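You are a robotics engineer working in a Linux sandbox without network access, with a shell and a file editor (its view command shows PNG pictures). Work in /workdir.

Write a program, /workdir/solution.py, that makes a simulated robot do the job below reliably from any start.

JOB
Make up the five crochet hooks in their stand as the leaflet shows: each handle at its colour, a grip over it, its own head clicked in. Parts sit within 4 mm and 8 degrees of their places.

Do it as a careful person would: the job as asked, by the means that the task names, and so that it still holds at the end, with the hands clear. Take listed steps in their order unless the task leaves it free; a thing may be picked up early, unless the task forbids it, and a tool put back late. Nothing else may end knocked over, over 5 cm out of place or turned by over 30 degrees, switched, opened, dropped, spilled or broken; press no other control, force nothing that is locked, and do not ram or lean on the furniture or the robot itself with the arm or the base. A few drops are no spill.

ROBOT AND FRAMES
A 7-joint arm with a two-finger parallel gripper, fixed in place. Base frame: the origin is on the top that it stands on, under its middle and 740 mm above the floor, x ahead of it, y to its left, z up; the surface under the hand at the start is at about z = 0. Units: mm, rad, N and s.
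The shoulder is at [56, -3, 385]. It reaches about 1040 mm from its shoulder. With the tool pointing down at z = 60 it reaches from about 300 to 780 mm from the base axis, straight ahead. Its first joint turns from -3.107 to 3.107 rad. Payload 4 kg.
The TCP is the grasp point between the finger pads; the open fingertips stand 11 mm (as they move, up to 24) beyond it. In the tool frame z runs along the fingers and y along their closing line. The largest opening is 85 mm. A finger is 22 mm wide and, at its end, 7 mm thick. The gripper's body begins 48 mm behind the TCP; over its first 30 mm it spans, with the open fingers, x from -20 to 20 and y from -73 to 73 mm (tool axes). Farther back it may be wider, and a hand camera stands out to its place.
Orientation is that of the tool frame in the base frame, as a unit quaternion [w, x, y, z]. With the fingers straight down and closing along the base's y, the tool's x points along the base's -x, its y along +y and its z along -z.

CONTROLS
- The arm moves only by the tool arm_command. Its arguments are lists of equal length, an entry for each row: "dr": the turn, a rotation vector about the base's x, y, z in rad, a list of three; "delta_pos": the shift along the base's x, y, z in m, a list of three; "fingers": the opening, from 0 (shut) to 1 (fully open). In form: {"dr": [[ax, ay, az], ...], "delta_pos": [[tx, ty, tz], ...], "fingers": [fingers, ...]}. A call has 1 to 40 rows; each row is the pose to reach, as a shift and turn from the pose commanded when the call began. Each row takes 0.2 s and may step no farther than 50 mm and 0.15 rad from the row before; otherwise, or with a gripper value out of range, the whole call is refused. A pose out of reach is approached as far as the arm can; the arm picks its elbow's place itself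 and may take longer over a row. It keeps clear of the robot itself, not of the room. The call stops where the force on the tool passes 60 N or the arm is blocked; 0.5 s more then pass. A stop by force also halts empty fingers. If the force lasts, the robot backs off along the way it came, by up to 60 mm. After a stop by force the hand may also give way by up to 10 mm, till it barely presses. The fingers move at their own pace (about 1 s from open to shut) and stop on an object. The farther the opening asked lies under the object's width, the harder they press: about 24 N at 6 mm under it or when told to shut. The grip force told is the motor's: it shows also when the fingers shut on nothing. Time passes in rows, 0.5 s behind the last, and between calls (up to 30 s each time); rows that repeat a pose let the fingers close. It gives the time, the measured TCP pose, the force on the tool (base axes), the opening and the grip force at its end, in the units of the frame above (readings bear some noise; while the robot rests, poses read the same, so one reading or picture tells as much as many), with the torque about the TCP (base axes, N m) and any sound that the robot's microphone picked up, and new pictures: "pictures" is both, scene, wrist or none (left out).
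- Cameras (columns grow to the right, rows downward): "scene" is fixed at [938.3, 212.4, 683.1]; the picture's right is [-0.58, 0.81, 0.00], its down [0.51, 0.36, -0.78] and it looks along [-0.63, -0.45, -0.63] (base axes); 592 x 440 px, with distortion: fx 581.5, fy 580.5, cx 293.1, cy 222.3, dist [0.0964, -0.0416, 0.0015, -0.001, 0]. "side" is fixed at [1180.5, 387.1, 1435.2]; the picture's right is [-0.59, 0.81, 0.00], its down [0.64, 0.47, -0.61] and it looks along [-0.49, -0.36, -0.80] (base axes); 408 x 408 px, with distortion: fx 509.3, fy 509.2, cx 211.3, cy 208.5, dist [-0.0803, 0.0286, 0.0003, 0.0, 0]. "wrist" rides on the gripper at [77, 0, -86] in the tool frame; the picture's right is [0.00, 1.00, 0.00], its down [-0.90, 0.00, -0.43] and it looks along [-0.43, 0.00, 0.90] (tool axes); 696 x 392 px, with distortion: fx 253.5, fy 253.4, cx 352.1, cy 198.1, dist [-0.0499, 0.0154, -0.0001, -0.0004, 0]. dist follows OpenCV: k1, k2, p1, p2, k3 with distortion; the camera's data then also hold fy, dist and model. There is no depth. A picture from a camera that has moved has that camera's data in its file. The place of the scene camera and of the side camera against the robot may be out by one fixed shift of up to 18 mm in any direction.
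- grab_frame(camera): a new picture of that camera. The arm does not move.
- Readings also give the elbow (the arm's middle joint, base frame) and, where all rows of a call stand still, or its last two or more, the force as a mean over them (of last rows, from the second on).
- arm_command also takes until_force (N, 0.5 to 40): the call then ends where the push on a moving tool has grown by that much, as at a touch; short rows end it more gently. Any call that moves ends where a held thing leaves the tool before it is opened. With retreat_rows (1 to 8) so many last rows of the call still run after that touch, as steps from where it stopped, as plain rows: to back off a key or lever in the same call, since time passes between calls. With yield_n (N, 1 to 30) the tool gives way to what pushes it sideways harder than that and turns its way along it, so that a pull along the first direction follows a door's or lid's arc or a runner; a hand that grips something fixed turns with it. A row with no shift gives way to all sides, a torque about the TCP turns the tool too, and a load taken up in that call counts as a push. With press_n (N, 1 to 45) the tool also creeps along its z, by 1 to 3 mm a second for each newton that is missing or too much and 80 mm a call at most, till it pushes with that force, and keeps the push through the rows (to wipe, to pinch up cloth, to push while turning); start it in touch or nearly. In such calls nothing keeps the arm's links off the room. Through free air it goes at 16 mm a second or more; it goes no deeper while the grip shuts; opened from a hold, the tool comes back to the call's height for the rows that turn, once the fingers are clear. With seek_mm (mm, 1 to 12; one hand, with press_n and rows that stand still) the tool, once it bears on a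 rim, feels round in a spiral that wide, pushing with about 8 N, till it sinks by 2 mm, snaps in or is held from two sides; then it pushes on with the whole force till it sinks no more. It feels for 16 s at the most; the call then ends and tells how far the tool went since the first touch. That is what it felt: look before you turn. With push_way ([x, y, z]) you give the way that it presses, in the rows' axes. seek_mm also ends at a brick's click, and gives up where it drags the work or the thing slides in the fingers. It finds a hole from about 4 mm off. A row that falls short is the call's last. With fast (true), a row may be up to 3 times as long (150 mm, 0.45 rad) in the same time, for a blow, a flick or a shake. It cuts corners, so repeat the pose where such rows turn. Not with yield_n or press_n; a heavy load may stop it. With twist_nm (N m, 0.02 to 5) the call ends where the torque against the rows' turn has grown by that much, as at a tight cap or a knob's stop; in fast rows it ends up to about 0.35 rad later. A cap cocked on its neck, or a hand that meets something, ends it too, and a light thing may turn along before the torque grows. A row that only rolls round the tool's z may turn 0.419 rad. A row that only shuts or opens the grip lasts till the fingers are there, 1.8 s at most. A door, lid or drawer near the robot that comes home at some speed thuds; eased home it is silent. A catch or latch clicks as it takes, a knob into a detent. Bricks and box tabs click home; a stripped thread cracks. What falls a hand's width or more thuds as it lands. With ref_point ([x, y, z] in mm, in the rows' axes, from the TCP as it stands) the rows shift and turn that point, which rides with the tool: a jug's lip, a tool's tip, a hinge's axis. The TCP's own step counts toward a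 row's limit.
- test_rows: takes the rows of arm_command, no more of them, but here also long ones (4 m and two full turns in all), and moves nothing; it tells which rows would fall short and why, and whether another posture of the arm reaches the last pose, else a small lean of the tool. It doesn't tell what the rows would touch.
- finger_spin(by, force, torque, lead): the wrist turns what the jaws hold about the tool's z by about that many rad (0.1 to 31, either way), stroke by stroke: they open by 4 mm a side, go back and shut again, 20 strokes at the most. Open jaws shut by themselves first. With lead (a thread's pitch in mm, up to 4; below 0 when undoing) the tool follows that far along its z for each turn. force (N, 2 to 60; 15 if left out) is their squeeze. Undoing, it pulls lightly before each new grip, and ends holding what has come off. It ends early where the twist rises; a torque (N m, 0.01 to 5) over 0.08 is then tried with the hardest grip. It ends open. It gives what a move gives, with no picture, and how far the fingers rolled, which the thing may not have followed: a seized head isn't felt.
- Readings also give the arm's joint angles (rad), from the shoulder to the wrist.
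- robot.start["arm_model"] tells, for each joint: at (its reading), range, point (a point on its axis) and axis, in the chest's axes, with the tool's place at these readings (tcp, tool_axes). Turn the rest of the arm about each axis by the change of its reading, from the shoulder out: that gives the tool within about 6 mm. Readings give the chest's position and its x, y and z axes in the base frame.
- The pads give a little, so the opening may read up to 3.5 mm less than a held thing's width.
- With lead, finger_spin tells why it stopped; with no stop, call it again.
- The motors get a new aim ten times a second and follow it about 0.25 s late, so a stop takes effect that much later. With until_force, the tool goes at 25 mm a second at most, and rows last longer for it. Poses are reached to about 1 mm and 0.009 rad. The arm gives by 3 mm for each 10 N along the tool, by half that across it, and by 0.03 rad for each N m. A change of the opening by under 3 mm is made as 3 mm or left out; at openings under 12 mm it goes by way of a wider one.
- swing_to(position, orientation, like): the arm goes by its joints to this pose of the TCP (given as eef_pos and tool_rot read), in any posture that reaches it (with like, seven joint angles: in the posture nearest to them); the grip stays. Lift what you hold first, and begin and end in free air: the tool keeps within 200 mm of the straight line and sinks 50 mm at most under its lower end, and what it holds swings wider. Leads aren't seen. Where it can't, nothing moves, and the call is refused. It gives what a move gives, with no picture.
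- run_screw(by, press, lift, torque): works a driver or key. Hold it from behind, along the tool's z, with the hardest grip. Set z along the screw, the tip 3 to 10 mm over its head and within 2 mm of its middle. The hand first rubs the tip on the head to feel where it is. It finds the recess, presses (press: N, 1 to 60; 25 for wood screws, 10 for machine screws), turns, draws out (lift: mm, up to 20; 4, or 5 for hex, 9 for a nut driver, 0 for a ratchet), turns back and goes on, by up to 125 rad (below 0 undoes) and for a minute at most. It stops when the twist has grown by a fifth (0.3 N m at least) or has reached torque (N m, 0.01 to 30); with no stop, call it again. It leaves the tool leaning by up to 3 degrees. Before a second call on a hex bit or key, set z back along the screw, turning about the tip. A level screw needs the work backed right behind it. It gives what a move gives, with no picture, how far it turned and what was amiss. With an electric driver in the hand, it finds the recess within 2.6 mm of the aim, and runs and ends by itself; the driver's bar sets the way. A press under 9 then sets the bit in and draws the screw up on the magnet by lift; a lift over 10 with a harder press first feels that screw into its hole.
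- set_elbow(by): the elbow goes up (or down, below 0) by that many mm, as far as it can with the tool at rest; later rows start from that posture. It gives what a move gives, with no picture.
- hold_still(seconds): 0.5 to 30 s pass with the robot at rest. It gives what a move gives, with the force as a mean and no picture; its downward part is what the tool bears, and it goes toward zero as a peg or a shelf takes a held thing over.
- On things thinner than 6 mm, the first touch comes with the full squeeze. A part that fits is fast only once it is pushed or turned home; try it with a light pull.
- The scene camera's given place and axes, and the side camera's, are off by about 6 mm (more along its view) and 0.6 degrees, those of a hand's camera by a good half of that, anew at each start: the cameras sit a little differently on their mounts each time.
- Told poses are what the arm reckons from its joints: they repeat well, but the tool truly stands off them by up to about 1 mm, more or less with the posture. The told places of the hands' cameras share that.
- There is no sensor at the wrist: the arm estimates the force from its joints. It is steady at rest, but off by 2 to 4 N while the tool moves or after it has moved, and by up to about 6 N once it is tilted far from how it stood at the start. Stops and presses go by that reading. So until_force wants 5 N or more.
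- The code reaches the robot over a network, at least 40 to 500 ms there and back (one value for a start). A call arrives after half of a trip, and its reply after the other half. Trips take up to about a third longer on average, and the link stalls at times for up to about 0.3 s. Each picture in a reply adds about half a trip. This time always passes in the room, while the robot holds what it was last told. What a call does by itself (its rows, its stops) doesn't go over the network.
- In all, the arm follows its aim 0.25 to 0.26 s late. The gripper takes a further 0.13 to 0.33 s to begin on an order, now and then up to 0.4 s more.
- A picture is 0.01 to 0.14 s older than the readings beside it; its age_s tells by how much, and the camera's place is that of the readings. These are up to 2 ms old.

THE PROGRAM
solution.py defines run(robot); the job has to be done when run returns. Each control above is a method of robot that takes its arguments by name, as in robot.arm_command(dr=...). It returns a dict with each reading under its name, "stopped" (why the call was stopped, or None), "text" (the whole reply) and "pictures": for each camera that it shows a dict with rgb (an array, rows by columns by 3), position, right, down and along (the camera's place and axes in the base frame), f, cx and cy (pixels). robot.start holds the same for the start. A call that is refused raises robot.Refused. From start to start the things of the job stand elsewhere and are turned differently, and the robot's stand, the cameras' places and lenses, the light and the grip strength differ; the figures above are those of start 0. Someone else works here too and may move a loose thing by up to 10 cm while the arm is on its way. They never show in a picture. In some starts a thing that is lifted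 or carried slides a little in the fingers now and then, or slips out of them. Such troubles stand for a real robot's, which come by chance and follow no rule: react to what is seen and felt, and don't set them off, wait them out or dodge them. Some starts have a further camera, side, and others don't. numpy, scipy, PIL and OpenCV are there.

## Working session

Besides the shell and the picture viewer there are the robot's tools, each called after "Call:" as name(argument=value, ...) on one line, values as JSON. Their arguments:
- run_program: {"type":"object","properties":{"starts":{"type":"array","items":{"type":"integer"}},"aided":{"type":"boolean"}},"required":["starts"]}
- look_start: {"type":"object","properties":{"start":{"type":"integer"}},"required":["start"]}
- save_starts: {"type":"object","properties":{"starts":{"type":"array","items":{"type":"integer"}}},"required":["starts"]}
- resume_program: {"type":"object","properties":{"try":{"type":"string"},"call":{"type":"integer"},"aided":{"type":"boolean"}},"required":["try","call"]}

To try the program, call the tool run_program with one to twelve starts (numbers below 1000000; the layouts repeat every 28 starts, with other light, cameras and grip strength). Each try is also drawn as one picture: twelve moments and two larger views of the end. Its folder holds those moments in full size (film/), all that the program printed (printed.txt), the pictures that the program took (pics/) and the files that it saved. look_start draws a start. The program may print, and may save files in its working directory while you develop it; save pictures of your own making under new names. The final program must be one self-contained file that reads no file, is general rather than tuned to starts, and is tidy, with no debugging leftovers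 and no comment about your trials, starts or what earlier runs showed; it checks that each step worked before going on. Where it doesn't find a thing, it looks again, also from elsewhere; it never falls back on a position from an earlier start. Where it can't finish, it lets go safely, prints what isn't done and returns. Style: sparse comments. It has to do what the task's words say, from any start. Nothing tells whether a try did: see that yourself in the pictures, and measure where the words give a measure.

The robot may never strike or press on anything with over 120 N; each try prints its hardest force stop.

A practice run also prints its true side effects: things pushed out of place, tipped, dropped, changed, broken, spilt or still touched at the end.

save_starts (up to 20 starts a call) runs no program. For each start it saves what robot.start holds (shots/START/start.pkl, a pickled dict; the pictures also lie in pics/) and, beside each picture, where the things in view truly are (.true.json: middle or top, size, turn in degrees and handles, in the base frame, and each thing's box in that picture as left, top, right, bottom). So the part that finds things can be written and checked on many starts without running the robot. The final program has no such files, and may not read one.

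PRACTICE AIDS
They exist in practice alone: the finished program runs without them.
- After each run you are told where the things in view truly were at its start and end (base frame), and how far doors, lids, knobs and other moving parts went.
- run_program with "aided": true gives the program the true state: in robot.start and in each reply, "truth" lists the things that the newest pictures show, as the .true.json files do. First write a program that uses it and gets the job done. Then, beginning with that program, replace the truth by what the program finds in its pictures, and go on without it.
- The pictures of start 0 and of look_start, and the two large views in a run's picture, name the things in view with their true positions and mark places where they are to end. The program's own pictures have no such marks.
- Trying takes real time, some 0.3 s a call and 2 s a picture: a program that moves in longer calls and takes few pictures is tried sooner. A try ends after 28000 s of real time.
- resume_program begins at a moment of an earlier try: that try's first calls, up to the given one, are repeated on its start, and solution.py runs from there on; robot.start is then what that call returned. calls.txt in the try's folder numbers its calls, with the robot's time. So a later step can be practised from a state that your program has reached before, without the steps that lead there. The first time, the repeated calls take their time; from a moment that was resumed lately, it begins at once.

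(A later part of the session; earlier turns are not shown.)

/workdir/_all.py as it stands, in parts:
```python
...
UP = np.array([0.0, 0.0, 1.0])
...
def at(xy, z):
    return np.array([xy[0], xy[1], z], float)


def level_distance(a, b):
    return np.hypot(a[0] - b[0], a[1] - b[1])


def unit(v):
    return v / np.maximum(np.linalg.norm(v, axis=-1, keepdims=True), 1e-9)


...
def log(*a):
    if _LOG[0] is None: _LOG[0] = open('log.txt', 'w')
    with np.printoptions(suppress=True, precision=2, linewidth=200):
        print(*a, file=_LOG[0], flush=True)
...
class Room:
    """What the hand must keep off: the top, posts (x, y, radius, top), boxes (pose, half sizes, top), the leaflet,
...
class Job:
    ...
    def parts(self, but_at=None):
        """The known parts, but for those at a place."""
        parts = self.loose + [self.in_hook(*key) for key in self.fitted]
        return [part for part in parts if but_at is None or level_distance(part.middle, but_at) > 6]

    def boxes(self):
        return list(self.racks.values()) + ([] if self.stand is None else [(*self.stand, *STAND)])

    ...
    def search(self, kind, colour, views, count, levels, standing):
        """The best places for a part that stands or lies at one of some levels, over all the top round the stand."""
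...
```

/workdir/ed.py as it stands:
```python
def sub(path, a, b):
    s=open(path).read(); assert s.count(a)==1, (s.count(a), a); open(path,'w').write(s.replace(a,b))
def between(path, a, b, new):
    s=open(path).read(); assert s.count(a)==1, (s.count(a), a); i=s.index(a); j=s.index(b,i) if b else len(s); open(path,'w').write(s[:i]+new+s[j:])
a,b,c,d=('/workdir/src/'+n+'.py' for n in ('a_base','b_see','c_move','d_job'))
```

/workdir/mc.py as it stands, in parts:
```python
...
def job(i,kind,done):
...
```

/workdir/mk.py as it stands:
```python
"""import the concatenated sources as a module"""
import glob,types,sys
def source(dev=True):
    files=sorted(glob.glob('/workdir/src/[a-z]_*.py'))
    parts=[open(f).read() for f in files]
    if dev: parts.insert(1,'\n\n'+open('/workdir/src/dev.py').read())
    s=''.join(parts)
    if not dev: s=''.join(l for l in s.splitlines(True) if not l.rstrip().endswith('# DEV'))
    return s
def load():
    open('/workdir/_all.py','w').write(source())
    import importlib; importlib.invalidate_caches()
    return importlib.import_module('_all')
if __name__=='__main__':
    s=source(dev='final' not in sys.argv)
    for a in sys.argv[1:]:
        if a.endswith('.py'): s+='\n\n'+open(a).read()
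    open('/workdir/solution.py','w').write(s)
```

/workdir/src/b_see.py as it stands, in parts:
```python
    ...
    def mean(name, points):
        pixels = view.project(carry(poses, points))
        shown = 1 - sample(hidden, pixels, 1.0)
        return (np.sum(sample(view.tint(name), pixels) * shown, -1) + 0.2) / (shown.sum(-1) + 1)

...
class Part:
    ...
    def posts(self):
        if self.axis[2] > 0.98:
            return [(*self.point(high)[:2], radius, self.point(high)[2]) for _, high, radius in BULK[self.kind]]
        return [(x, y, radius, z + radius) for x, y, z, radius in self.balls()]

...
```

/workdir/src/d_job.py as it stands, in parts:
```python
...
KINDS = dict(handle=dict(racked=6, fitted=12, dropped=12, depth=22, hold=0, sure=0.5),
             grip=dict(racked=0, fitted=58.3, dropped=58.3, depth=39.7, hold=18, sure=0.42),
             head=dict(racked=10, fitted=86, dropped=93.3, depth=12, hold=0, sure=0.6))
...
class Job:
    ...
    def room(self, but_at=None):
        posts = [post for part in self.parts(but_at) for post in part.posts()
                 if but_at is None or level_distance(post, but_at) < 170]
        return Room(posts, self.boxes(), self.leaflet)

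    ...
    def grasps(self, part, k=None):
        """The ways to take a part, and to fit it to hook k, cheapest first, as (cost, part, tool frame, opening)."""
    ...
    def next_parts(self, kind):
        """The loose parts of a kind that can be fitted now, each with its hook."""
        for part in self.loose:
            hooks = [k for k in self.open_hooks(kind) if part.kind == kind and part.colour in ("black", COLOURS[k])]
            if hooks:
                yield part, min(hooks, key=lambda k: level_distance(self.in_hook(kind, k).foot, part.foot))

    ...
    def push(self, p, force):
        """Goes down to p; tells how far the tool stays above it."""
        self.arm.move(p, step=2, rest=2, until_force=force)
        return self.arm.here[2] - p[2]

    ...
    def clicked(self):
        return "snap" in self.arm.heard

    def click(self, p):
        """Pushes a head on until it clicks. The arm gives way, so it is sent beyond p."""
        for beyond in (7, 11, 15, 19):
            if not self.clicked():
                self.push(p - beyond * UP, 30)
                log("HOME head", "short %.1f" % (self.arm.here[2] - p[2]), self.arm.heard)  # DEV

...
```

View /workdir/runs/044_start174/film.png

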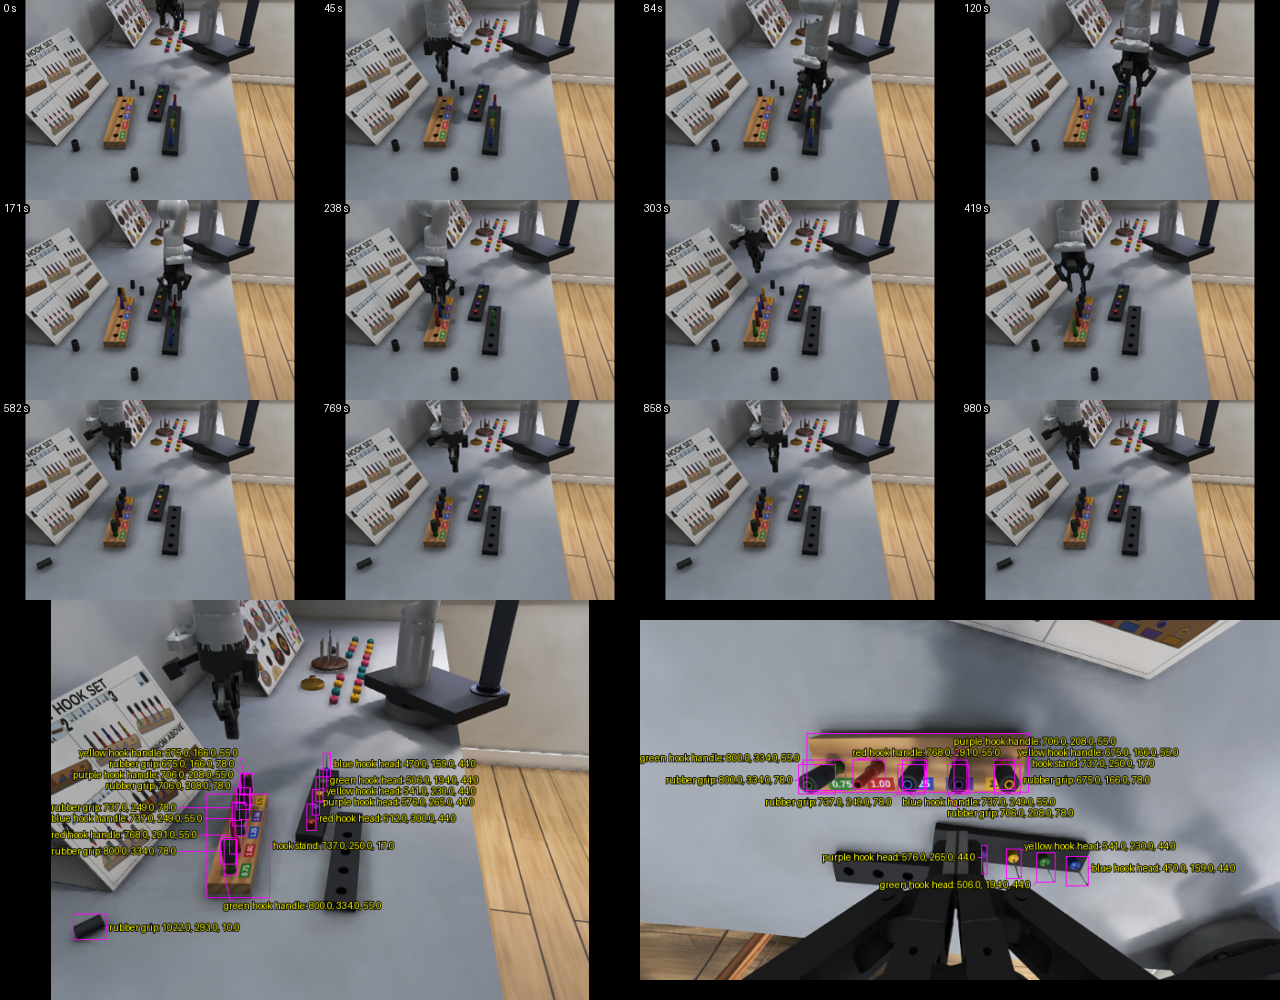

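```bash
cd /workdir && n=$(grep -n "^GRASP" runs/044_start174/log.txt | tail -1 | cut -d: -f1); sed -n "$((n-12)),$((n+18))p" runs/044_start174/log.txt | cut -c1-260; sed -n 1,200p src/c_move.py
```

```text
   . 848.5 move [614.9 168.9 175. ]  -> [614.0, 168.7, 174.4]  F [0.3, 0.4, 1.1] gap 0.0  q [ 0.29  0.86 -0.01  1.31  0.01  0.98  2.2 ]
   . 858.5 swing [614.9 168.9 175. ] [ 0.3   0.86  0.    1.3  -0.    0.98 -0.93] -> [615.0, 168.5, 174.6]  F [-0.1, -0.1, 1.2] gap 0.0  q [ 0.3   0.86  0.03  1.3  -0.02  0.98 -0.91]
   . 859.7 move [614.9 168.9 130. ]  -> [615.1, 169.4, 130.2]  F [1.2, 2.2, 2.6] gap 0.0  q [ 0.31  0.93  0.03  1.32 -0.03  0.89 -0.91]
   . 861.1 move [614.9 168.9 130. ]  -> [614.9, 169.2, 130.2]  F [1.5, 1.7, 2.5] gap 0.0  q [ 0.31  0.92  0.03  1.33 -0.03  0.89 -0.91]
VIEW 100
examine a grip share 0.68 score 0.68 [1008.22  290.4    16.65] [-1.   -0.08  0.04]
missing []
   . 864.4 move [614.9 168.9 175. ]  -> [614.3, 168.8, 175.6]  F [-0.2, 0.4, 1.1] gap 0.0  q [ 0.31  0.86  0.03  1.3  -0.03  0.98 -0.91]
   . 867.1 swing [783.1 116.8 162.9] [ 0.34  1.04  0.02  1.1   0.6   0.76 -1.27] -> [782.9, 117.2, 162.2]  F [-0.8, 2.2, 1.1] gap 0.0  q [ 0.35  1.04  0.04  1.1   0.57  0.75 -1.25]
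   . 869.8 swing [919.1 169.3 184.9] [ 0.37  1.21  0.01  0.9   1.23  0.53 -1.64] -> [919.2, 170.1, 184.1]  F [0.3, 1.5, 0.1] gap 0.0  q [ 0.38  1.22  0.03  0.89  1.18  0.53 -1.61]
   . 872.6 swing [974.1 287.8 175. ] [ 0.4   1.39  0.    0.7   1.86  0.31 -2.  ] -> [973.5, 288.1, 174.5]  F [0.7, 1.3, 2.7] gap 0.0  q [ 0.4   1.39  0.01  0.71  1.86  0.3  -2.01]
   . 873.6 move [974.1 287.8 148.1]  -> [974.4, 287.9, 147.9]  F [0.9, 1.1, 0.7] gap 0.0  q [ 0.4   1.44  0.01  0.67  1.92  0.3  -2.08]
GRASP a grip 1 [1008.22  290.4    16.65] cost 5.33 tilt 66 opening 38
   . 876.1 move [974.1 287.8 148.1]  -> [974.3, 287.7, 147.9]  F [0.4, 1.1, 1.5] gap 38.0  q [ 0.4   1.44  0.01  0.67  1.92  0.3  -2.08]
VIEW 101
close_in a grip score 0.75 share 1.00 [12.56  2.55 -0.2 ] [-57.14  -3.49]
   . 880.8 move [986.7 290.6  67.9] {'until_force': 12} -> [986.6, 290.3, 67.2]  F [1.1, 1.6, 0.7] gap 38.0  q [ 0.39  1.69 -0.04  0.35  1.72  0.3  -1.81]
VIEW 102
close_in a grip score 0.79 share 0.83 [-0.49 -0.16 -0.36] [-57.12  -3.68]
   . 883.7 move [986.2 290.4  27.6] {'until_force': 12} -> [990.0, 290.6, 39.5]  F [0.0, 1.2, 1.2] gap 38.0 {'the wrist leant on something, up to 12 N': ''} q [ 0.39  1.86 -0.2   0.06  1.52  0.3  -1.44]
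   . 885.0 move [986.2 290.4  27.6]  -> [990.3, 290.5, 39.9]  F [0.3, 1.0, 1.4] gap 18.1 {'the wrist leant on something, up to 12 N': ''} q [ 0.39  1.86 -0.2   0.06  1.52  0.3  -1.44]
   . 886.4 move [986.2 290.4  27.6]  -> [990.3, 290.5, 39.9]  F [0.4, 1.1, 1.4] gap 18.1 {'the wrist leant on something, up to 12 N': ''} q [ 0.39  1.86 -0.2   0.06  1.52  0.3  -1.44]
closed 18.1 0.1
TROUBLE a grip is not in the hand
   . 887.8 move [986.2 290.4  27.6]  -> [989.6, 289.9, 38.1]  F [1.1, 1.1, 1.9] gap 27.9 {'the wrist leant on something, up to 12 N': ''} q [ 0.39  1.86 -0.22  0.04  1.51  0.31 -1.41]
   . 890.3 move [986.2 290.4 157.6]  -> [986.0, 290.4, 157.8]  F [2.1, 1.2, 2.3] gap 27.9 {'the wrist leant on something, up to 11 N': ''} q [ 0.39  1.47 -0.01  0.58  1.7   0.3  -1.82]
   . 893.9 swing [918.  132.4 251.8] [ 0.37  1.26 -0.    0.5   0.85  0.98 -1.41] -> [918.1, 132.5, 251.9]  F [0.7, 3.6, 0.8] gap 27.9  q [ 0.38  1.26  0.02  0.5   0.83  0.98 -1.4 ]
   . 897.2 swing [698.2 235.  310. ] [ 0.35  1.06  0.    0.42 -0.    1.66 -0.99] -> [697.7, 235.8, 310.5]  F [0.6, 1.4, 1.1] gap 27.9  q [ 0.35  1.06 -0.01  0.41  0.01  1.67 -1.  ]
   . 899.2 move [698.2 235.  310. ]  -> [698.5, 234.9, 309.8]  F [0.5, 1.6, 2.0] gap 0.0  q [ 0.35  1.07 -0.01  0.4   0.01  1.67 -0.99]
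VIEW 103
   . 901.1 swing [629.2 372.2 310. ] [ 0.58  1.06  0.    0.42 -0.    1.66 -1.22] -> [629.3, 372.4, 310.5]  F [-0.6, 1.5, 2.2] gap 0.0  q [ 0.58  1.06  0.    0.4   0.    1.67 -1.22]


# ---------------------------------------------------------------- moving

class Trouble(Exception):
    """A step did not work."""


POINT = np.zeros((1, 4))
ROBOT_POSTS, ROBOT_PLATE = [(60, 0, 52, 460), (-50, 175, 45, 1500)], (15, 45, 0, 106, 172, 101)


class Room:
    """What the hand must keep off: the top, posts (x, y, radius, top), boxes (pose, half sizes, top), the leaflet,
    any wall behind it and whatever stands far to its sides."""

    def __init__(self, posts, boxes, leaflet):
        self.posts, self.boxes, self.leaflet = ROBOT_POSTS + posts, [ROBOT_PLATE] + boxes, leaflet

    def clearance(self, balls, p, frame=np.eye(3), floor=0):
        """The least distance of the balls from all that, for arrays of tool poses."""
        points = (balls[:, :3] @ np.swapaxes(frame, -1, -2) + p[..., None, :]).astype(np.float32)
        x, y, z = np.moveaxis(points, -1, 0)

        def beyond(aside, above):
            return np.hypot(np.maximum(aside, 0), np.maximum(above, 0)) + np.minimum(np.maximum(aside, above), 0)

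        def local(cx, cy, yaw):
            c, s = np.float32(np.cos(yaw)), np.float32(np.sin(yaw))
            return (x - cx) * c + (y - cy) * s, (y - cy) * c - (x - cx) * s

        least = z - floor
        for cx, cy, radius, top in np.array(self.posts, np.float32):
            least = np.minimum(least, beyond(np.hypot(x - cx, y - cy) - radius, z - top))
        for cx, cy, yaw, half_u, half_v, top in np.array(self.boxes, np.float32):
            u, v = local(cx, cy, yaw)
            least = np.minimum(least, beyond(beyond(abs(u) - half_u, abs(v) - half_v), z - top))
        if self.leaflet is not None:
            u, v = local(*np.float32(self.leaflet))
            wedge = np.maximum(np.maximum(z * np.sin(LEAN) - v * np.cos(LEAN), v - 200), z - LEAFLET[1] * np.cos(LEAN))
            aside = abs(u) - LEAFLET[0] / 2
            wall = 200 - 0.45 * np.maximum(aside, 0) - v
            least = np.min([least, beyond(aside, wedge) - 6, wall, beyond(480 - aside, z - 265)], 0)
        return (least - balls[:, 3]).min(-1)


class Arm:
    """The robot's controls, by absolute poses. p and frame are the pose last commanded."""

    def __init__(self, robot):
        self.robot, self.reply, self.model = robot, robot.start, Kinematics(robot.start)
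        self.opening, self.lost_at, self.heard = 85.0, None, ""
        self.resync()

    @property
    def here(self):
        return np.array(self.reply["eef_pos"], float)

    @property
    def joints(self):
        return np.array(self.reply["joint angles"], float)

    @property
    def gap(self):
        return self.reply["finger_gap"]

    def resync(self):
        w, x, y, z = self.reply["tool_rot"]
        self.p, self.frame = self.here, Rotation.from_quat([x, y, z, w]).as_matrix()

    def interrupted(self, p, frame):
        """Notes how a move to a pose ended; tells whether it was only cut short by a change in the grasp."""
        stopped = self.reply["stopped"] or ""
        self.p, self.frame = p, frame
        self.heard += str(self.reply.get("heard") or "")
        if stopped or np.linalg.norm(self.here - p) > 12 + np.linalg.norm(self.reply["force"]):
            self.resync()
        if "left the tool" in stopped:
            self.lost_at = self.here
        return "left the tool" in stopped

    def rows(self, p, frame, step, rest):
        shift, spin = p - self.p, Rotation.from_matrix(frame @ self.frame.T).as_rotvec()
        count = int(max(np.linalg.norm(shift) / step, np.linalg.norm(spin) / 0.12)) + 1
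        shares = np.minimum(np.arange(1, count + rest + 1) / count, 1)[:, None]
        return dict(dr=(shares * spin).tolist(), delta_pos=(shares * shift / 1000).tolist(),
                    fingers=[self.opening / 85] * len(shares))

    def move(self, p=None, frame=None, step=40, rest=0, picture=False, **options):
        """A straight move; tells whether it met something."""
        p = self.p if p is None else np.array(p, float)
        frame = self.frame if frame is None else frame
        for _ in range(3):
            self.reply = self.robot.arm_command(**self.rows(p, frame, step, rest + 2 * picture),
                                                pictures="wrist" if picture else "none", **options)
            trace("move", p.round(1), options, self.reply)  # DEV
            if not self.interrupted(p, frame):
                return bool(self.reply["stopped"])
        return False

    def can_reach(self, p):
        return "fall short" not in self.robot.test_rows(**self.rows(p, self.frame, 40, 0))["text"]

    def fingers(self, opening):
        self.opening = opening
        self.move()

    def posture(self, p, frame):
        """The joint angles for a pose, with the wrist as it is now where that has room; or None."""
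        options = [self.model.inverse(p, frame, flip) for flip in (False, True)]
        options = [(abs(q - self.joints).max() + 3 * (abs(q[4]) > 2) + 10 * max(0, 0.15 - margin), k, q)
                   for k, (q, margin) in enumerate(options) if margin > 0.01]
        return min(options)[2] if options else None

    def swing(self, p, frame, q):
        """Goes straight in the joints, in legs that are short enough for the arm to take."""
        legs = int(abs(q - self.joints)[:6].max() / 0.9) + 1
        stops = [(p, frame, q)] + [(*self.model.forward(q), q) for q in np.linspace(q, self.joints, legs + 1)[1:-1]]
        for _ in range(30):
            p, frame, q = stops[-1]
            x, y, z, w = Rotation.from_matrix(frame).as_quat()
            try:
                self.reply = self.robot.swing_to(position=p.tolist(), orientation=[w, x, y, z], like=q.tolist())
            except self.robot.Refused:
                log("refused", p, self.joints, q)  # DEV
                if abs(q - self.joints).max() < 0.15:
                    break
                halfway = (q + self.joints) / 2
                stops.append((*self.model.forward(halfway), halfway))
                continue
            trace("swing", p.round(1), q.round(2), self.reply)  # DEV
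            if self.interrupted(p, frame):
                continue
            if self.reply["stopped"] or np.linalg.norm(self.here - p) > 12:
                break
            stops.pop()
            if not stops:
                return
        raise Trouble("the arm did not get to where it was sent")

    def way_is_clear(self, stops, room, balls, least):
        way = np.concatenate([np.linspace(a, b, 4 + int(abs(b - a).max() / 0.06)) for a, b in zip(stops, stops[1:])])
        free = room.clearance(balls, *self.model.forward(way))
        return free.min() >= min(18, free[-1] - 1, max(free[0] - 1, least))

    def detours(self, then):
        """Postures by which to go to another one with the arm drawn in or turned aside, the shortest way first."""
        now, limits = self.joints, self.model.limits
        changes = grid(span(0.9, 0.3), [0, -0.3, -0.6], [0], span(0.4, 0.4), span(0.5, 0.5), span(0.5, 0.5), [0])
        stops = (now + then) / 2 + changes * np.r_[np.ones(4), (then - now)[4:]]
        stops = stops[(stops[:, 1] > 0) & (stops > limits[:, 0] + 0.1).all(1) & (stops < limits[:, 1] - 0.1).all(1)]
        return stops[np.argsort(np.linalg.norm(stops - now, axis=1) + np.linalg.norm(stops - then, axis=1))]

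    def travel(self, p, frame, room, balls):
        """Goes to a pose by the joints, rising first and going round as far as it takes for the way to be clear."""
        for floor in np.arange(0, 300, 45) + min(p[2], self.p[2]):
            goal = at(p, max(p[2], floor))
            if self.posture(goal, frame) is None:
                break
            if self.p[2] < floor - 1:
                self.move(at(self.p, floor))
            then = self.posture(goal, frame)
            for by in [[]] + ([[q] for q in self.detours(then)] if floor > 280 else []):
                if self.way_is_clear([self.joints, *by, then], room, balls, -np.inf if floor > 280 else 10):
                    for q in by:
                        log("detour", self.joints, q, then)  # DEV
                        self.swing(*self.model.forward(q), q)
                    self.swing(goal, frame, then)
                    if goal[2] > p[2]:
                        self.move(p)
                    return
        raise Trouble("the arm finds no way there")

    def strain(self, p, frames, rises):
        """What it costs the arm to hold these poses and to go straight up from them; infinite where it can't."""
        best = np.full(len(p), np.inf)
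        for flip in (False, True):
            q, margin = self.model.inverse(p + np.array(rises)[:, None, None] * UP, frames, flip)
            margin, bend = margin.min(0), abs(q[..., 5]).min(0)
            swivel = np.ptp(q[..., [4, 6]], axis=0).max(-1)
            cost = (2 * ramp(margin, 0.35, 0.05) ** 2 + 2 * ramp(bend, 0.5, 0.15) ** 2 + swivel
                    + 0.06 * abs(q[-1] - self.joints).max(-1) + 0.5 * ramp(abs(q[0, :, 4]), 1, 2))
            best = np.minimum(best, np.where((margin > 0.05) & (bend > 0.15) & (swivel < 1), cost, np.inf))
        return best
```

```bash
cd /workdir && grep -l "leant on" runs/*/log.txt; cat > t31.py <<'E'
import glob,re,collections,numpy as np
rows=[]
for r in sorted(glob.glob('/workdir/runs/0*')):
    try: L=open(r+'/log.txt').readlines()
    except: continue
    if int(r.split('/')[-1][:3])<22: continue
    cur=None
    for n,l in enumerate(L):
        if l.startswith('GRASP'): cur=[]; t=re.search(r'tilt (\S+)',l)[1]
        if l.startswith('HOME head'):
            m=re.search(r'move \[([^\]]*)\].*-> \[([^\]]*)\].* F \[([^\]]*)\]',L[n-1])
            a,b,F=(np.array(x.replace(',',' ').split(),float) for x in m.groups())
            rad=a[:2]/np.hypot(*a[:2]); d=(b-a)[:2]
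            if not cur: rows.append((r.split('/')[-1],np.hypot(*a[:2]),t,cur))
            cur.append((d@rad,d@(-rad[1],rad[0]),F[2],float(l.split()[3]),'snap' in l))
print(collections.Counter((len(c),c[-1][-1]) for *_,c in rows))
for lo in range(300,900,100):
    R=[c for _,r,t,c in rows if lo<=r<lo+100]
    if R: print(lo,len(R),'first push: radial,tang,F',np.mean([c[0][:3] for c in R],0).round(1),np.std([c[0][:3] for c in R],0).round(1),'pushes',np.bincount([len(c) for c in R]))
for run,r,t,c in rows:
    if len(c)>2 or not c[-1][-1]: print(run,round(r),t,' | '.join('%.1f %.1f F%.0f s%.1f %d'%x for x in c))
E
python3 t31.py
```

```text
runs/044_start174/log.txt
Counter({(1, True): 360, (2, True): 30, (3, True): 16, (4, False): 4, (4, True): 4})
300 2 first push: radial,tang,F [ 1.1  0.1 16.8] [0.2 0.1 1.8] pushes [0 2]
400 127 first push: radial,tang,F [ 1.6 -0.1 14. ] [0.3 0.2 1.7] pushes [  0 127]
500 166 first push: radial,tang,F [ 1.7 -0.1 12.6] [0.4 0.3 1.7] pushes [  0 163   1   1   1]
600 78 first push: radial,tang,F [ 2.  -0.1 11.7] [0.6 0.4 1.5] pushes [ 0 67 10  0  1]
700 24 first push: radial,tang,F [ 3.2  0.1 12.9] [0.3 0.2 1.3] pushes [ 0  0 18  6]
800 17 first push: radial,tang,F [ 3.3 -0.  11.5] [0.2 0.4 1.9] pushes [0 1 1 9 6]
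023_start62 819 -12 3.0 0.0 F12 s3.4 0 | 4.0 0.1 F14 s3.3 0 | 4.2 0.4 F14 s-1.3 1
023_start62 860 -24 3.1 0.0 F10 s4.0 0 | 4.1 0.2 F13 s3.2 0 | 5.4 0.5 F17 s3.0 0 | 6.7 0.7 F20 s2.4 0
023_start64 829 18 3.1 -0.1 F13 s4.1 0 | 4.4 -0.3 F16 s3.8 0 | 5.2 -0.5 F19 s3.4 0 | 5.3 -0.2 F19 s-0.4 1
025_start2 605 -42 1.5 -3.2 F17 s4.2 0 | 2.0 -3.2 F23 s3.5 0 | 2.7 -2.9 F27 s3.2 0 | 2.7 -3.8 F29 s0.6 0
029_start83 503 -24 1.4 1.9 F16 s1.3 0 | -2.0 3.4 F17 s-3.3 0 | -2.3 3.5 F24 s-4.0 0 | -2.3 3.6 F33 s-4.2 0
036_start1016 784 6 3.3 -0.2 F11 s3.6 0 | 3.7 -0.4 F15 s3.4 0 | 4.0 0.4 F15 s-1.2 1
036_start1016 831 -18 3.4 -0.1 F11 s4.1 0 | 4.4 -0.4 F15 s3.8 0 | 3.9 0.0 F14 s-1.2 1
037_start1016 829 18 3.5 -0.3 F8 s3.9 0 | 4.6 -0.0 F14 s3.4 0 | 5.3 -0.0 F17 s3.4 0 | 5.4 0.2 F16 s-1.5 1
037_start90 777 -6 3.5 0.3 F13 s4.2 0 | 4.2 -0.0 F17 s4.0 0 | 4.0 0.3 F17 s-0.6 1
037_start90 819 12 3.6 -0.1 F9 s4.5 0 | 3.7 -0.1 F14 s4.3 0 | 4.1 0.4 F14 s-0.6 1
037_start90 861 24 3.5 0.3 F11 s4.5 0 | 4.5 0.4 F15 s4.2 0 | 4.2 0.4 F18 s3.5 0 | 5.2 0.6 F17 s-1.2 1
037_start92 784 6 4.0 -0.2 F13 s3.6 0 | 3.9 0.1 F17 s2.9 0 | 3.8 -0.3 F17 s-1.3 1
037_start92 830 18 3.1 -1.2 F14 s3.8 0 | 4.1 -0.9 F17 s3.1 0 | 4.5 -0.2 F14 s-1.8 1
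038_start1016 784 6 3.3 0.1 F11 s4.0 0 | 4.3 0.0 F14 s3.7 0 | 4.6 -0.2 F15 s-0.7 1
038_start1016 829 18 3.1 0.2 F10 s4.2 0 | 4.3 0.4 F13 s3.6 0 | 4.2 0.6 F14 s-1.0 1
039_start99 579 -18 2.5 0.3 F14 s1.8 0 | 3.5 0.1 F20 s1.4 0 | 3.6 -0.0 F18 s-3.6 1
043_start118 818 12 2.9 0.3 F12 s4.0 0 | 4.0 0.0 F15 s3.4 0 | 4.2 -0.2 F15 s-1.4 1
043_start118 860 24 3.5 -0.0 F14 s4.0 0 | 4.3 0.3 F17 s3.5 0 | 5.2 0.3 F20 s3.3 0 | 5.5 0.5 F18 s-1.7 1
044_start120 784 6 2.9 0.4 F12 s3.6 0 | 4.0 -0.5 F15 s3.1 0 | 4.1 -0.2 F15 s-1.7 1
044_start120 829 18 3.4 0.1 F13 s4.3 0 | 4.4 -0.2 F16 s3.6 0 | 4.2 -0.5 F14 s-2.4 1
044_start146 778 -6 3.1 -0.2 F14 s3.0 0 | 3.6 -0.2 F17 s2.7 0 | 4.0 0.2 F15 s-2.1 1
044_start146 862 -24 3.0 -0.1 F14 s5.2 0 | 5.1 0.1 F17 s4.9 0 | 4.7 -0.1 F16 s0.1 1
044_start148 829 18 3.6 0.3 F11 s3.5 0 | 4.5 -0.2 F14 s2.9 0 | 5.6 -0.1 F18 s2.5 0 | 6.1 0.0 F22 s2.4 0
044_start176 830 18 3.4 -0.4 F11 s4.2 0 | 4.4 -0.4 F15 s3.5 0 | 4.6 -0.0 F13 s-0.6 1
```

```bash
cd /workdir && python3 - <<'E'
from ed import *
sub(d,'''        """Pushes a head on until it clicks. The arm gives way, so it is sent beyond p."""
        for beyond in (7, 11, 15, 19):
            if not self.clicked():
                self.push(p - beyond * UP, 30)
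''','''        """Pushes a head on until it clicks. The arm gives way upward and outward, so it is sent beyond p."""
        out = unit(at(p - self.arm.model.shoulder, 0))
        for down, inward in ((7, 0), (11, 3), (15, 4), (19, 5)):
            if not self.clicked():
                self.push(p - down * UP - inward * out, 30)
''')
sub(d,"level_distance(post, but_at) < 170]","level_distance(post, but_at) < 330]")
sub(d,"hold=18, sure=0.42)","hold=18, sure=0.55)")
E
grep -n "def room" -A5 src/d_job.py; python3 - <<'E'
import mc,time,numpy as np
A=mc.A
for i in (0,6,8):
  for kind in A.KINDS:
    j,p,k=mc.job(i,kind,[0]); j.loose.append(p)
    t=time.process_time(); o=[j.grasps(q,k) for q,k in j.next_parts(kind)]
    print(i,kind,'%.1f s'%(time.process_time()-t),[round(w[0][0],1) if w else None for w in o])
E
```

```text
56:    def room(self, but_at=None):
57-        posts = [post for part in self.parts(but_at) for post in part.posts()
58-                 if but_at is None or level_distance(post, but_at) < 330]
59-        return Room(posts, self.boxes(), self.leaflet)
60-
61-    def balls(self, gap):
0 handle 7.5 s [np.float64(0.2), np.float64(0.1), np.float64(0.2), np.float64(0.4), np.float64(0.1)]
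0 grip 3.9 s [np.float64(0.1), np.float64(1.0), np.float64(1.2), np.float64(0.8), np.float64(0.1)]
0 head 3.1 s [np.float64(1.5), np.float64(4.6), np.float64(1.8), np.float64(2.1), np.float64(2.7)]
6 handle 3.3 s [np.float64(0.8), np.float64(0.9), np.float64(0.1), np.float64(0.4), np.float64(1.5)]
6 grip 2.8 s [np.float64(3.5), np.float64(0.1), np.float64(0.1), np.float64(0.1), np.float64(3.5)]
6 head 4.9 s [np.float64(1.5), np.float64(1.2), np.float64(0.8), np.float64(0.8), np.float64(2.1)]
8 handle 3.4 s [np.float64(0.1), np.float64(1.2), np.float64(0.5), np.float64(1.2), np.float64(0.1)]
8 grip 2.3 s [np.float64(2.7), np.float64(0.5), np.float64(0.2), np.float64(0.2), np.float64(6.9)]
8 head 3.9 s [np.float64(0.9), np.float64(1.3), np.float64(1.3), np.float64(1.8), np.float64(1.2)]
```

```bash
cd /workdir && python3 - <<'E'
from ed import *
sub(d,'''        posts = [post for part in self.parts(but_at) for post in part.posts()
                 if but_at is None or level_distance(post, but_at) < 330]
        return Room(posts, self.boxes(), self.leaflet)
''','''        return Room([post for part in self.parts(but_at) for post in part.posts()], self.boxes(), self.leaflet)
''')
E
python3 lint.py; python3 mk.py; (OMP_NUM_THREADS=1 timeout 560 python3 mc.py 150 0 > /tmp/mc_a.txt 2>&1 & OMP_NUM_THREADS=1 timeout 560 python3 mc.py 150 1000 > /tmp/mc_b.txt 2>&1; wait; cat /tmp/mc_a.txt /tmp/mc_b.txt)
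```

```text
unused def run
undefined set() 1715 lines
grip 0 {'aside1': 6, 'direct': 35, 'roll': 3, 'shove': 4}
grip 34 {'direct': 2}
handle 0 {'STUCK': 2, 'aside0': 3, 'aside1': 1, 'aside2': 2, 'aside3': 1, 'direct': 6, 'roll': 3, 'shove': 4}
handle 22 {'aside2': 1, 'aside4': 1, 'direct': 8}
handle 34 {'aside1': 1, 'direct': 5}
head 0 {'aside0': 2, 'aside2': 4, 'aside3': 8, 'direct': 20, 'roll': 11, 'shove': 4}
head 22 {'aside3': 1, 'direct': 6}
head 34 {'aside2': 4, 'aside3': 1, 'direct': 1}
[75, 91]
grip 0 {'aside0': 1, 'aside1': 3, 'direct': 29, 'roll': 5, 'shove': 3}
grip 34 {'aside1': 2, 'direct': 1, 'roll': 1, 'shove': 1}
handle 0 {'STUCK': 1, 'aside0': 1, 'aside2': 6, 'aside3': 5, 'aside4': 2, 'direct': 20, 'roll': 3}
handle 22 {'direct': 3}
handle 34 {'aside0': 2, 'direct': 7}
head 0 {'STUCK': 2, 'aside0': 2, 'aside2': 4, 'aside3': 3, 'direct': 19, 'roll': 11, 'shove': 1}
head 22 {'aside0': 2, 'aside2': 1, 'aside3': 2, 'direct': 5}
head 34 {'aside2': 2}
[1017, 1070, 1111]
```

Call:
run_program(starts=[202,204,230,232])

```text
start 202: the program ran to its end; ended at 935 s after 428 calls; force stops 0; side effects: none; picture: runs/045_start202/film.png
truly, at the start (base frame, mm): hook stand middle [737.0, 250.0, 17.0], turned -127.0 degrees; green hook handle middle [602.0, 398.0, 49.0], turned -132.0 degrees; rubber grip middle [823.0, 500.0, 20.0], turned 155.0 degrees; red hook handle middle [535.0, 324.0, 49.0], turned -132.0 degrees; rubber grip middle [922.0, 285.0, 20.0], turned 57.0 degrees; blue hook handle middle [669.0, 472.0, 49.0], turned -132.0 degrees; rubber grip middle [565.0, 125.0, 20.0], turned 0.0 degrees; purple hook handle middle [568.0, 361.0, 49.0], turned -132.0 degrees; rubber grip middle [650.0, 77.0, 20.0],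 turned -170.0 degrees; yellow hook handle middle [636.0, 435.0, 49.0], turned -132.0 degrees; rubber grip middle [570.0, 50.0, 20.0], turned -109.0 degrees; green hook head middle [506.0, 194.0, 44.0], turned -135.0 degrees; red hook head middle [612.0, 301.0, 44.0], turned -135.0 degrees; blue hook head middle [470.0, 159.0, 44.0], turned -135.0 degrees; purple hook head middle [576.0, 265.0, 44.0], turned -135.0 degrees; yellow hook head middle [541.0, 230.0, 44.0], turned -135.0 degrees
truly, at the end (base frame, mm): hook stand middle [737.0, 250.0, 17.0], turned -127.0 degrees; green hook handle middle [799.0, 333.0, 55.0], turned -139.0 degrees; rubber grip middle [799.0, 333.0, 78.0], turned 81.0 degrees; red hook handle middle [768.0, 291.0, 55.0], turned -170.0 degrees; rubber grip middle [768.0, 291.0, 78.0], turned -2.0 degrees; blue hook handle middle [737.0, 250.0, 55.0], turned -124.0 degrees; rubber grip middle [675.0, 166.0, 78.0], turned -54.0 degrees; purple hook handle middle [706.0, 208.0, 55.0], turned -133.0 degrees; rubber grip middle [737.0, 249.0, 78.0], turned -20.0 degrees; yellow hook handle middle [675.0, 166.0, 55.0], turned -138.0 degrees; rubber grip middle [706.0, 208.0, 78.0], turned -94.0 degrees; green hook head middle [799.0, 333.0, 120.0], turned 120.0 degrees; red hook head middle [768.0, 292.0, 120.0], turned 15.0 degrees; blue hook head middle [737.0, 250.0, 120.0], turned 82.0 degrees; purple hook head middle [706.0, 208.0, 120.0], turned -158.0 degrees; yellow hook head middle [675.0, 166.0, 120.0], turned -143.0 degrees
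Looking round again: a grip does not go into its place.

start 204: the program ran to its end; ended at 753 s after 355 calls; force stops 0; side effects: none; picture: runs/045_start204/film.png
truly, at the start (base frame, mm): hook stand middle [667.0, -312.0, 17.0], turned -5.0 degrees; green hook handle middle [735.0, -97.0, 49.0], turned -178.0 degrees; rubber grip middle [962.0, -346.0, 20.0], turned -95.0 degrees; red hook handle middle [635.0, -100.0, 49.0], turned -178.0 degrees; rubber grip middle [909.0, -240.0, 20.0], turned 38.0 degrees; blue hook handle middle [835.0, -94.0, 49.0], turned -178.0 degrees; rubber grip middle [403.0, -262.0, 20.0], turned 169.0 degrees; purple hook handle middle [685.0, -98.0, 49.0], turned -178.0 degrees; rubber grip middle [388.0, -416.0, 20.0], turned -162.0 degrees; yellow hook handle middle [785.0, -96.0, 49.0], turned -178.0 degrees; rubber grip middle [461.0, -278.0, 20.0], turned -149.0 degrees; green hook head middle [450.0, -185.0, 44.0], turned -176.0 degrees; red hook head middle [600.0, -173.0, 44.0], turned -176.0 degrees; blue hook head middle [400.0, -188.0, 44.0], turned -176.0 degrees; purple hook head middle [550.0, -177.0, 44.0], turned -176.0 degrees; yellow hook head middle [500.0, -181.0, 44.0], turned -176.0 degrees
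truly, at the end (base frame, mm): hook stand middle [667.0, -312.0, 17.0], turned -5.0 degrees; green hook handle middle [564.0, -303.0, 55.0], turned -178.0 degrees; rubber grip middle [719.0, -316.0, 78.0], turned -164.0 degrees; red hook handle middle [615.0, -308.0, 55.0], turned -178.0 degrees; rubber grip middle [771.0, -321.0, 78.0], turned -13.0 degrees; blue hook handle middle [667.0, -312.0, 55.0], turned -177.0 degrees; rubber grip middle [666.0, -312.0, 78.0], turned -121.0 degrees; purple hook handle middle [719.0, -317.0, 55.0], turned 176.0 degrees; rubber grip middle [616.0, -307.0, 78.0], turned -162.0 degrees; yellow hook handle middle [771.0, -321.0, 55.0], turned 166.0 degrees; rubber grip middle [564.0, -303.0, 78.0], turned -149.0 degrees; green hook head middle [564.0, -303.0, 120.0], turned 175.0 degrees; red hook head middle [615.0, -308.0, 120.0], turned -176.0 degrees; blue hook head middle [667.0, -312.0, 120.0], turned -108.0 degrees; purple hook head middle [719.0, -316.0, 120.0], turned -55.0 degrees; yellow hook head middle [771.0, -321.0, 120.0], turned 64.0 degrees

start 230: the program ran to its end; ended at 898 s after 414 calls; force stops 0; side effects: none; picture: runs/045_start230/film.png
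truly, at the start (base frame, mm): hook stand middle [737.0, 250.0, 17.0], turned -127.0 degrees; green hook handle middle [602.0, 398.0, 49.0], turned -132.0 degrees; rubber grip middle [823.0, 500.0, 20.0], turned 155.0 degrees; red hook handle middle [535.0, 324.0, 49.0], turned -132.0 degrees; rubber grip middle [922.0, 285.0, 20.0], turned 57.0 degrees; blue hook handle middle [669.0, 472.0, 49.0], turned -132.0 degrees; rubber grip middle [565.0, 125.0, 20.0], turned 0.0 degrees; purple hook handle middle [568.0, 361.0, 49.0], turned -132.0 degrees; rubber grip middle [650.0, 77.0, 20.0], turned -170.0 degrees; yellow hook handle middle [636.0, 435.0, 49.0], turned -132.0 degrees; rubber grip middle [570.0, 50.0, 20.0], turned -109.0 degrees; green hook head middle [506.0, 194.0, 44.0], turned -135.0 degrees; red hook head middle [612.0, 301.0, 44.0], turned -135.0 degrees; blue hook head middle [470.0, 159.0, 44.0], turned -135.0 degrees; purple hook head middle [576.0, 265.0, 44.0], turned -135.0 degrees; yellow hook head middle [541.0, 230.0, 44.0], turned -135.0 degrees
truly, at the end (base frame, mm): hook stand middle [737.0, 250.0, 17.0], turned -127.0 degrees; green hook handle middle [799.0, 333.0, 55.0], turned -140.0 degrees; rubber grip middle [769.0, 291.0, 78.0], turned -129.0 degrees; red hook handle middle [768.0, 291.0, 55.0], turned -161.0 degrees; rubber grip middle [799.0, 333.0, 78.0], turned -2.0 degrees; blue hook handle middle [737.0, 250.0, 55.0], turned -125.0 degrees; rubber grip middle [706.0, 207.0, 78.0], turned 8.0 degrees; purple hook handle middle [706.0, 208.0, 55.0], turned -131.0 degrees; rubber grip middle [676.0, 166.0, 78.0], turned -173.0 degrees; yellow hook handle middle [675.0, 166.0, 55.0], turned -135.0 degrees; rubber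 grip middle [738.0, 249.0, 78.0], turned -122.0 degrees; green hook head middle [799.0, 333.0, 120.0], turned 120.0 degrees; red hook head middle [768.0, 291.0, 120.0], turned 15.0 degrees; blue hook head middle [737.0, 250.0, 120.0], turned 75.0 degrees; purple hook head middle [706.0, 208.0, 120.0], turned -105.0 degrees; yellow hook head middle [675.0, 166.0, 120.0], turned -150.0 degrees
Looking round again: a grip is not in the hand.

start 232: the program ran to its end; ended at 805 s after 354 calls; force stops 0; side effects: none; picture: runs/045_start232/film.png
truly, at the start (base frame, mm): hook stand middle [667.0, -312.0, 17.0], turned -5.0 degrees; green hook handle middle [735.0, -97.0, 49.0], turned -178.0 degrees; rubber grip middle [962.0, -346.0, 20.0], turned -95.0 degrees; red hook handle middle [635.0, -100.0, 49.0], turned -178.0 degrees; rubber grip middle [909.0, -240.0, 20.0], turned 38.0 degrees; blue hook handle middle [835.0, -94.0, 49.0], turned -178.0 degrees; rubber grip middle [403.0, -262.0, 20.0], turned 169.0 degrees; purple hook handle middle [685.0, -98.0, 49.0], turned -178.0 degrees; rubber grip middle [388.0, -416.0, 20.0], turned -162.0 degrees; yellow hook handle middle [785.0, -96.0, 49.0], turned -178.0 degrees; rubber grip middle [461.0, -278.0, 20.0], turned -149.0 degrees; green hook head middle [450.0, -185.0, 44.0], turned -176.0 degrees; red hook head middle [600.0, -173.0, 44.0], turned -176.0 degrees; blue hook head middle [400.0, -188.0, 44.0], turned -176.0 degrees; purple hook head middle [550.0, -177.0, 44.0], turned -176.0 degrees; yellow hook head middle [500.0, -181.0, 44.0], turned -176.0 degrees
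truly, at the end (base frame, mm): hook stand middle [667.0, -312.0, 17.0], turned -5.0 degrees; green hook handle middle [564.0, -304.0, 55.0], turned -178.0 degrees; rubber grip middle [719.0, -316.0, 78.0], turned -156.0 degrees; red hook handle middle [615.0, -307.0, 55.0], turned -178.0 degrees; rubber grip middle [771.0, -320.0, 78.0], turned -13.0 degrees; blue hook handle middle [667.0, -312.0, 55.0], turned -178.0 degrees; rubber grip middle [667.0, -313.0, 78.0], turned 103.0 degrees; purple hook handle middle [719.0, -316.0, 55.0], turned 167.0 degrees; rubber grip middle [615.0, -308.0, 78.0], turned -164.0 degrees; yellow hook handle middle [771.0, -321.0, 55.0], turned -178.0 degrees; rubber grip middle [564.0, -304.0, 78.0], turned -149.0 degrees; green hook head middle [563.0, -304.0, 120.0], turned -168.0 degrees; red hook head middle [615.0, -308.0, 120.0], turned -168.0 degrees; blue hook head middle [667.0, -312.0, 120.0], turned -101.0 degrees; purple hook head middle [719.0, -316.0, 120.0], turned 49.0 degrees; yellow hook head middle [770.0, -321.0, 120.0], turned 64.0 degrees
```

```bash
cd /workdir && python3 lint.py && ls runs | tail -8 && wc -l src/*.py
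```

```text
unused def run
undefined set() 1715 lines
044_start146
044_start148
044_start174
044_start176
045_start202
045_start204
045_start230
045_start232
  298 src/a_base.py
  484 src/b_see.py
  184 src/c_move.py
  779 src/d_job.py
   31 src/dev.py
 1776 total
```

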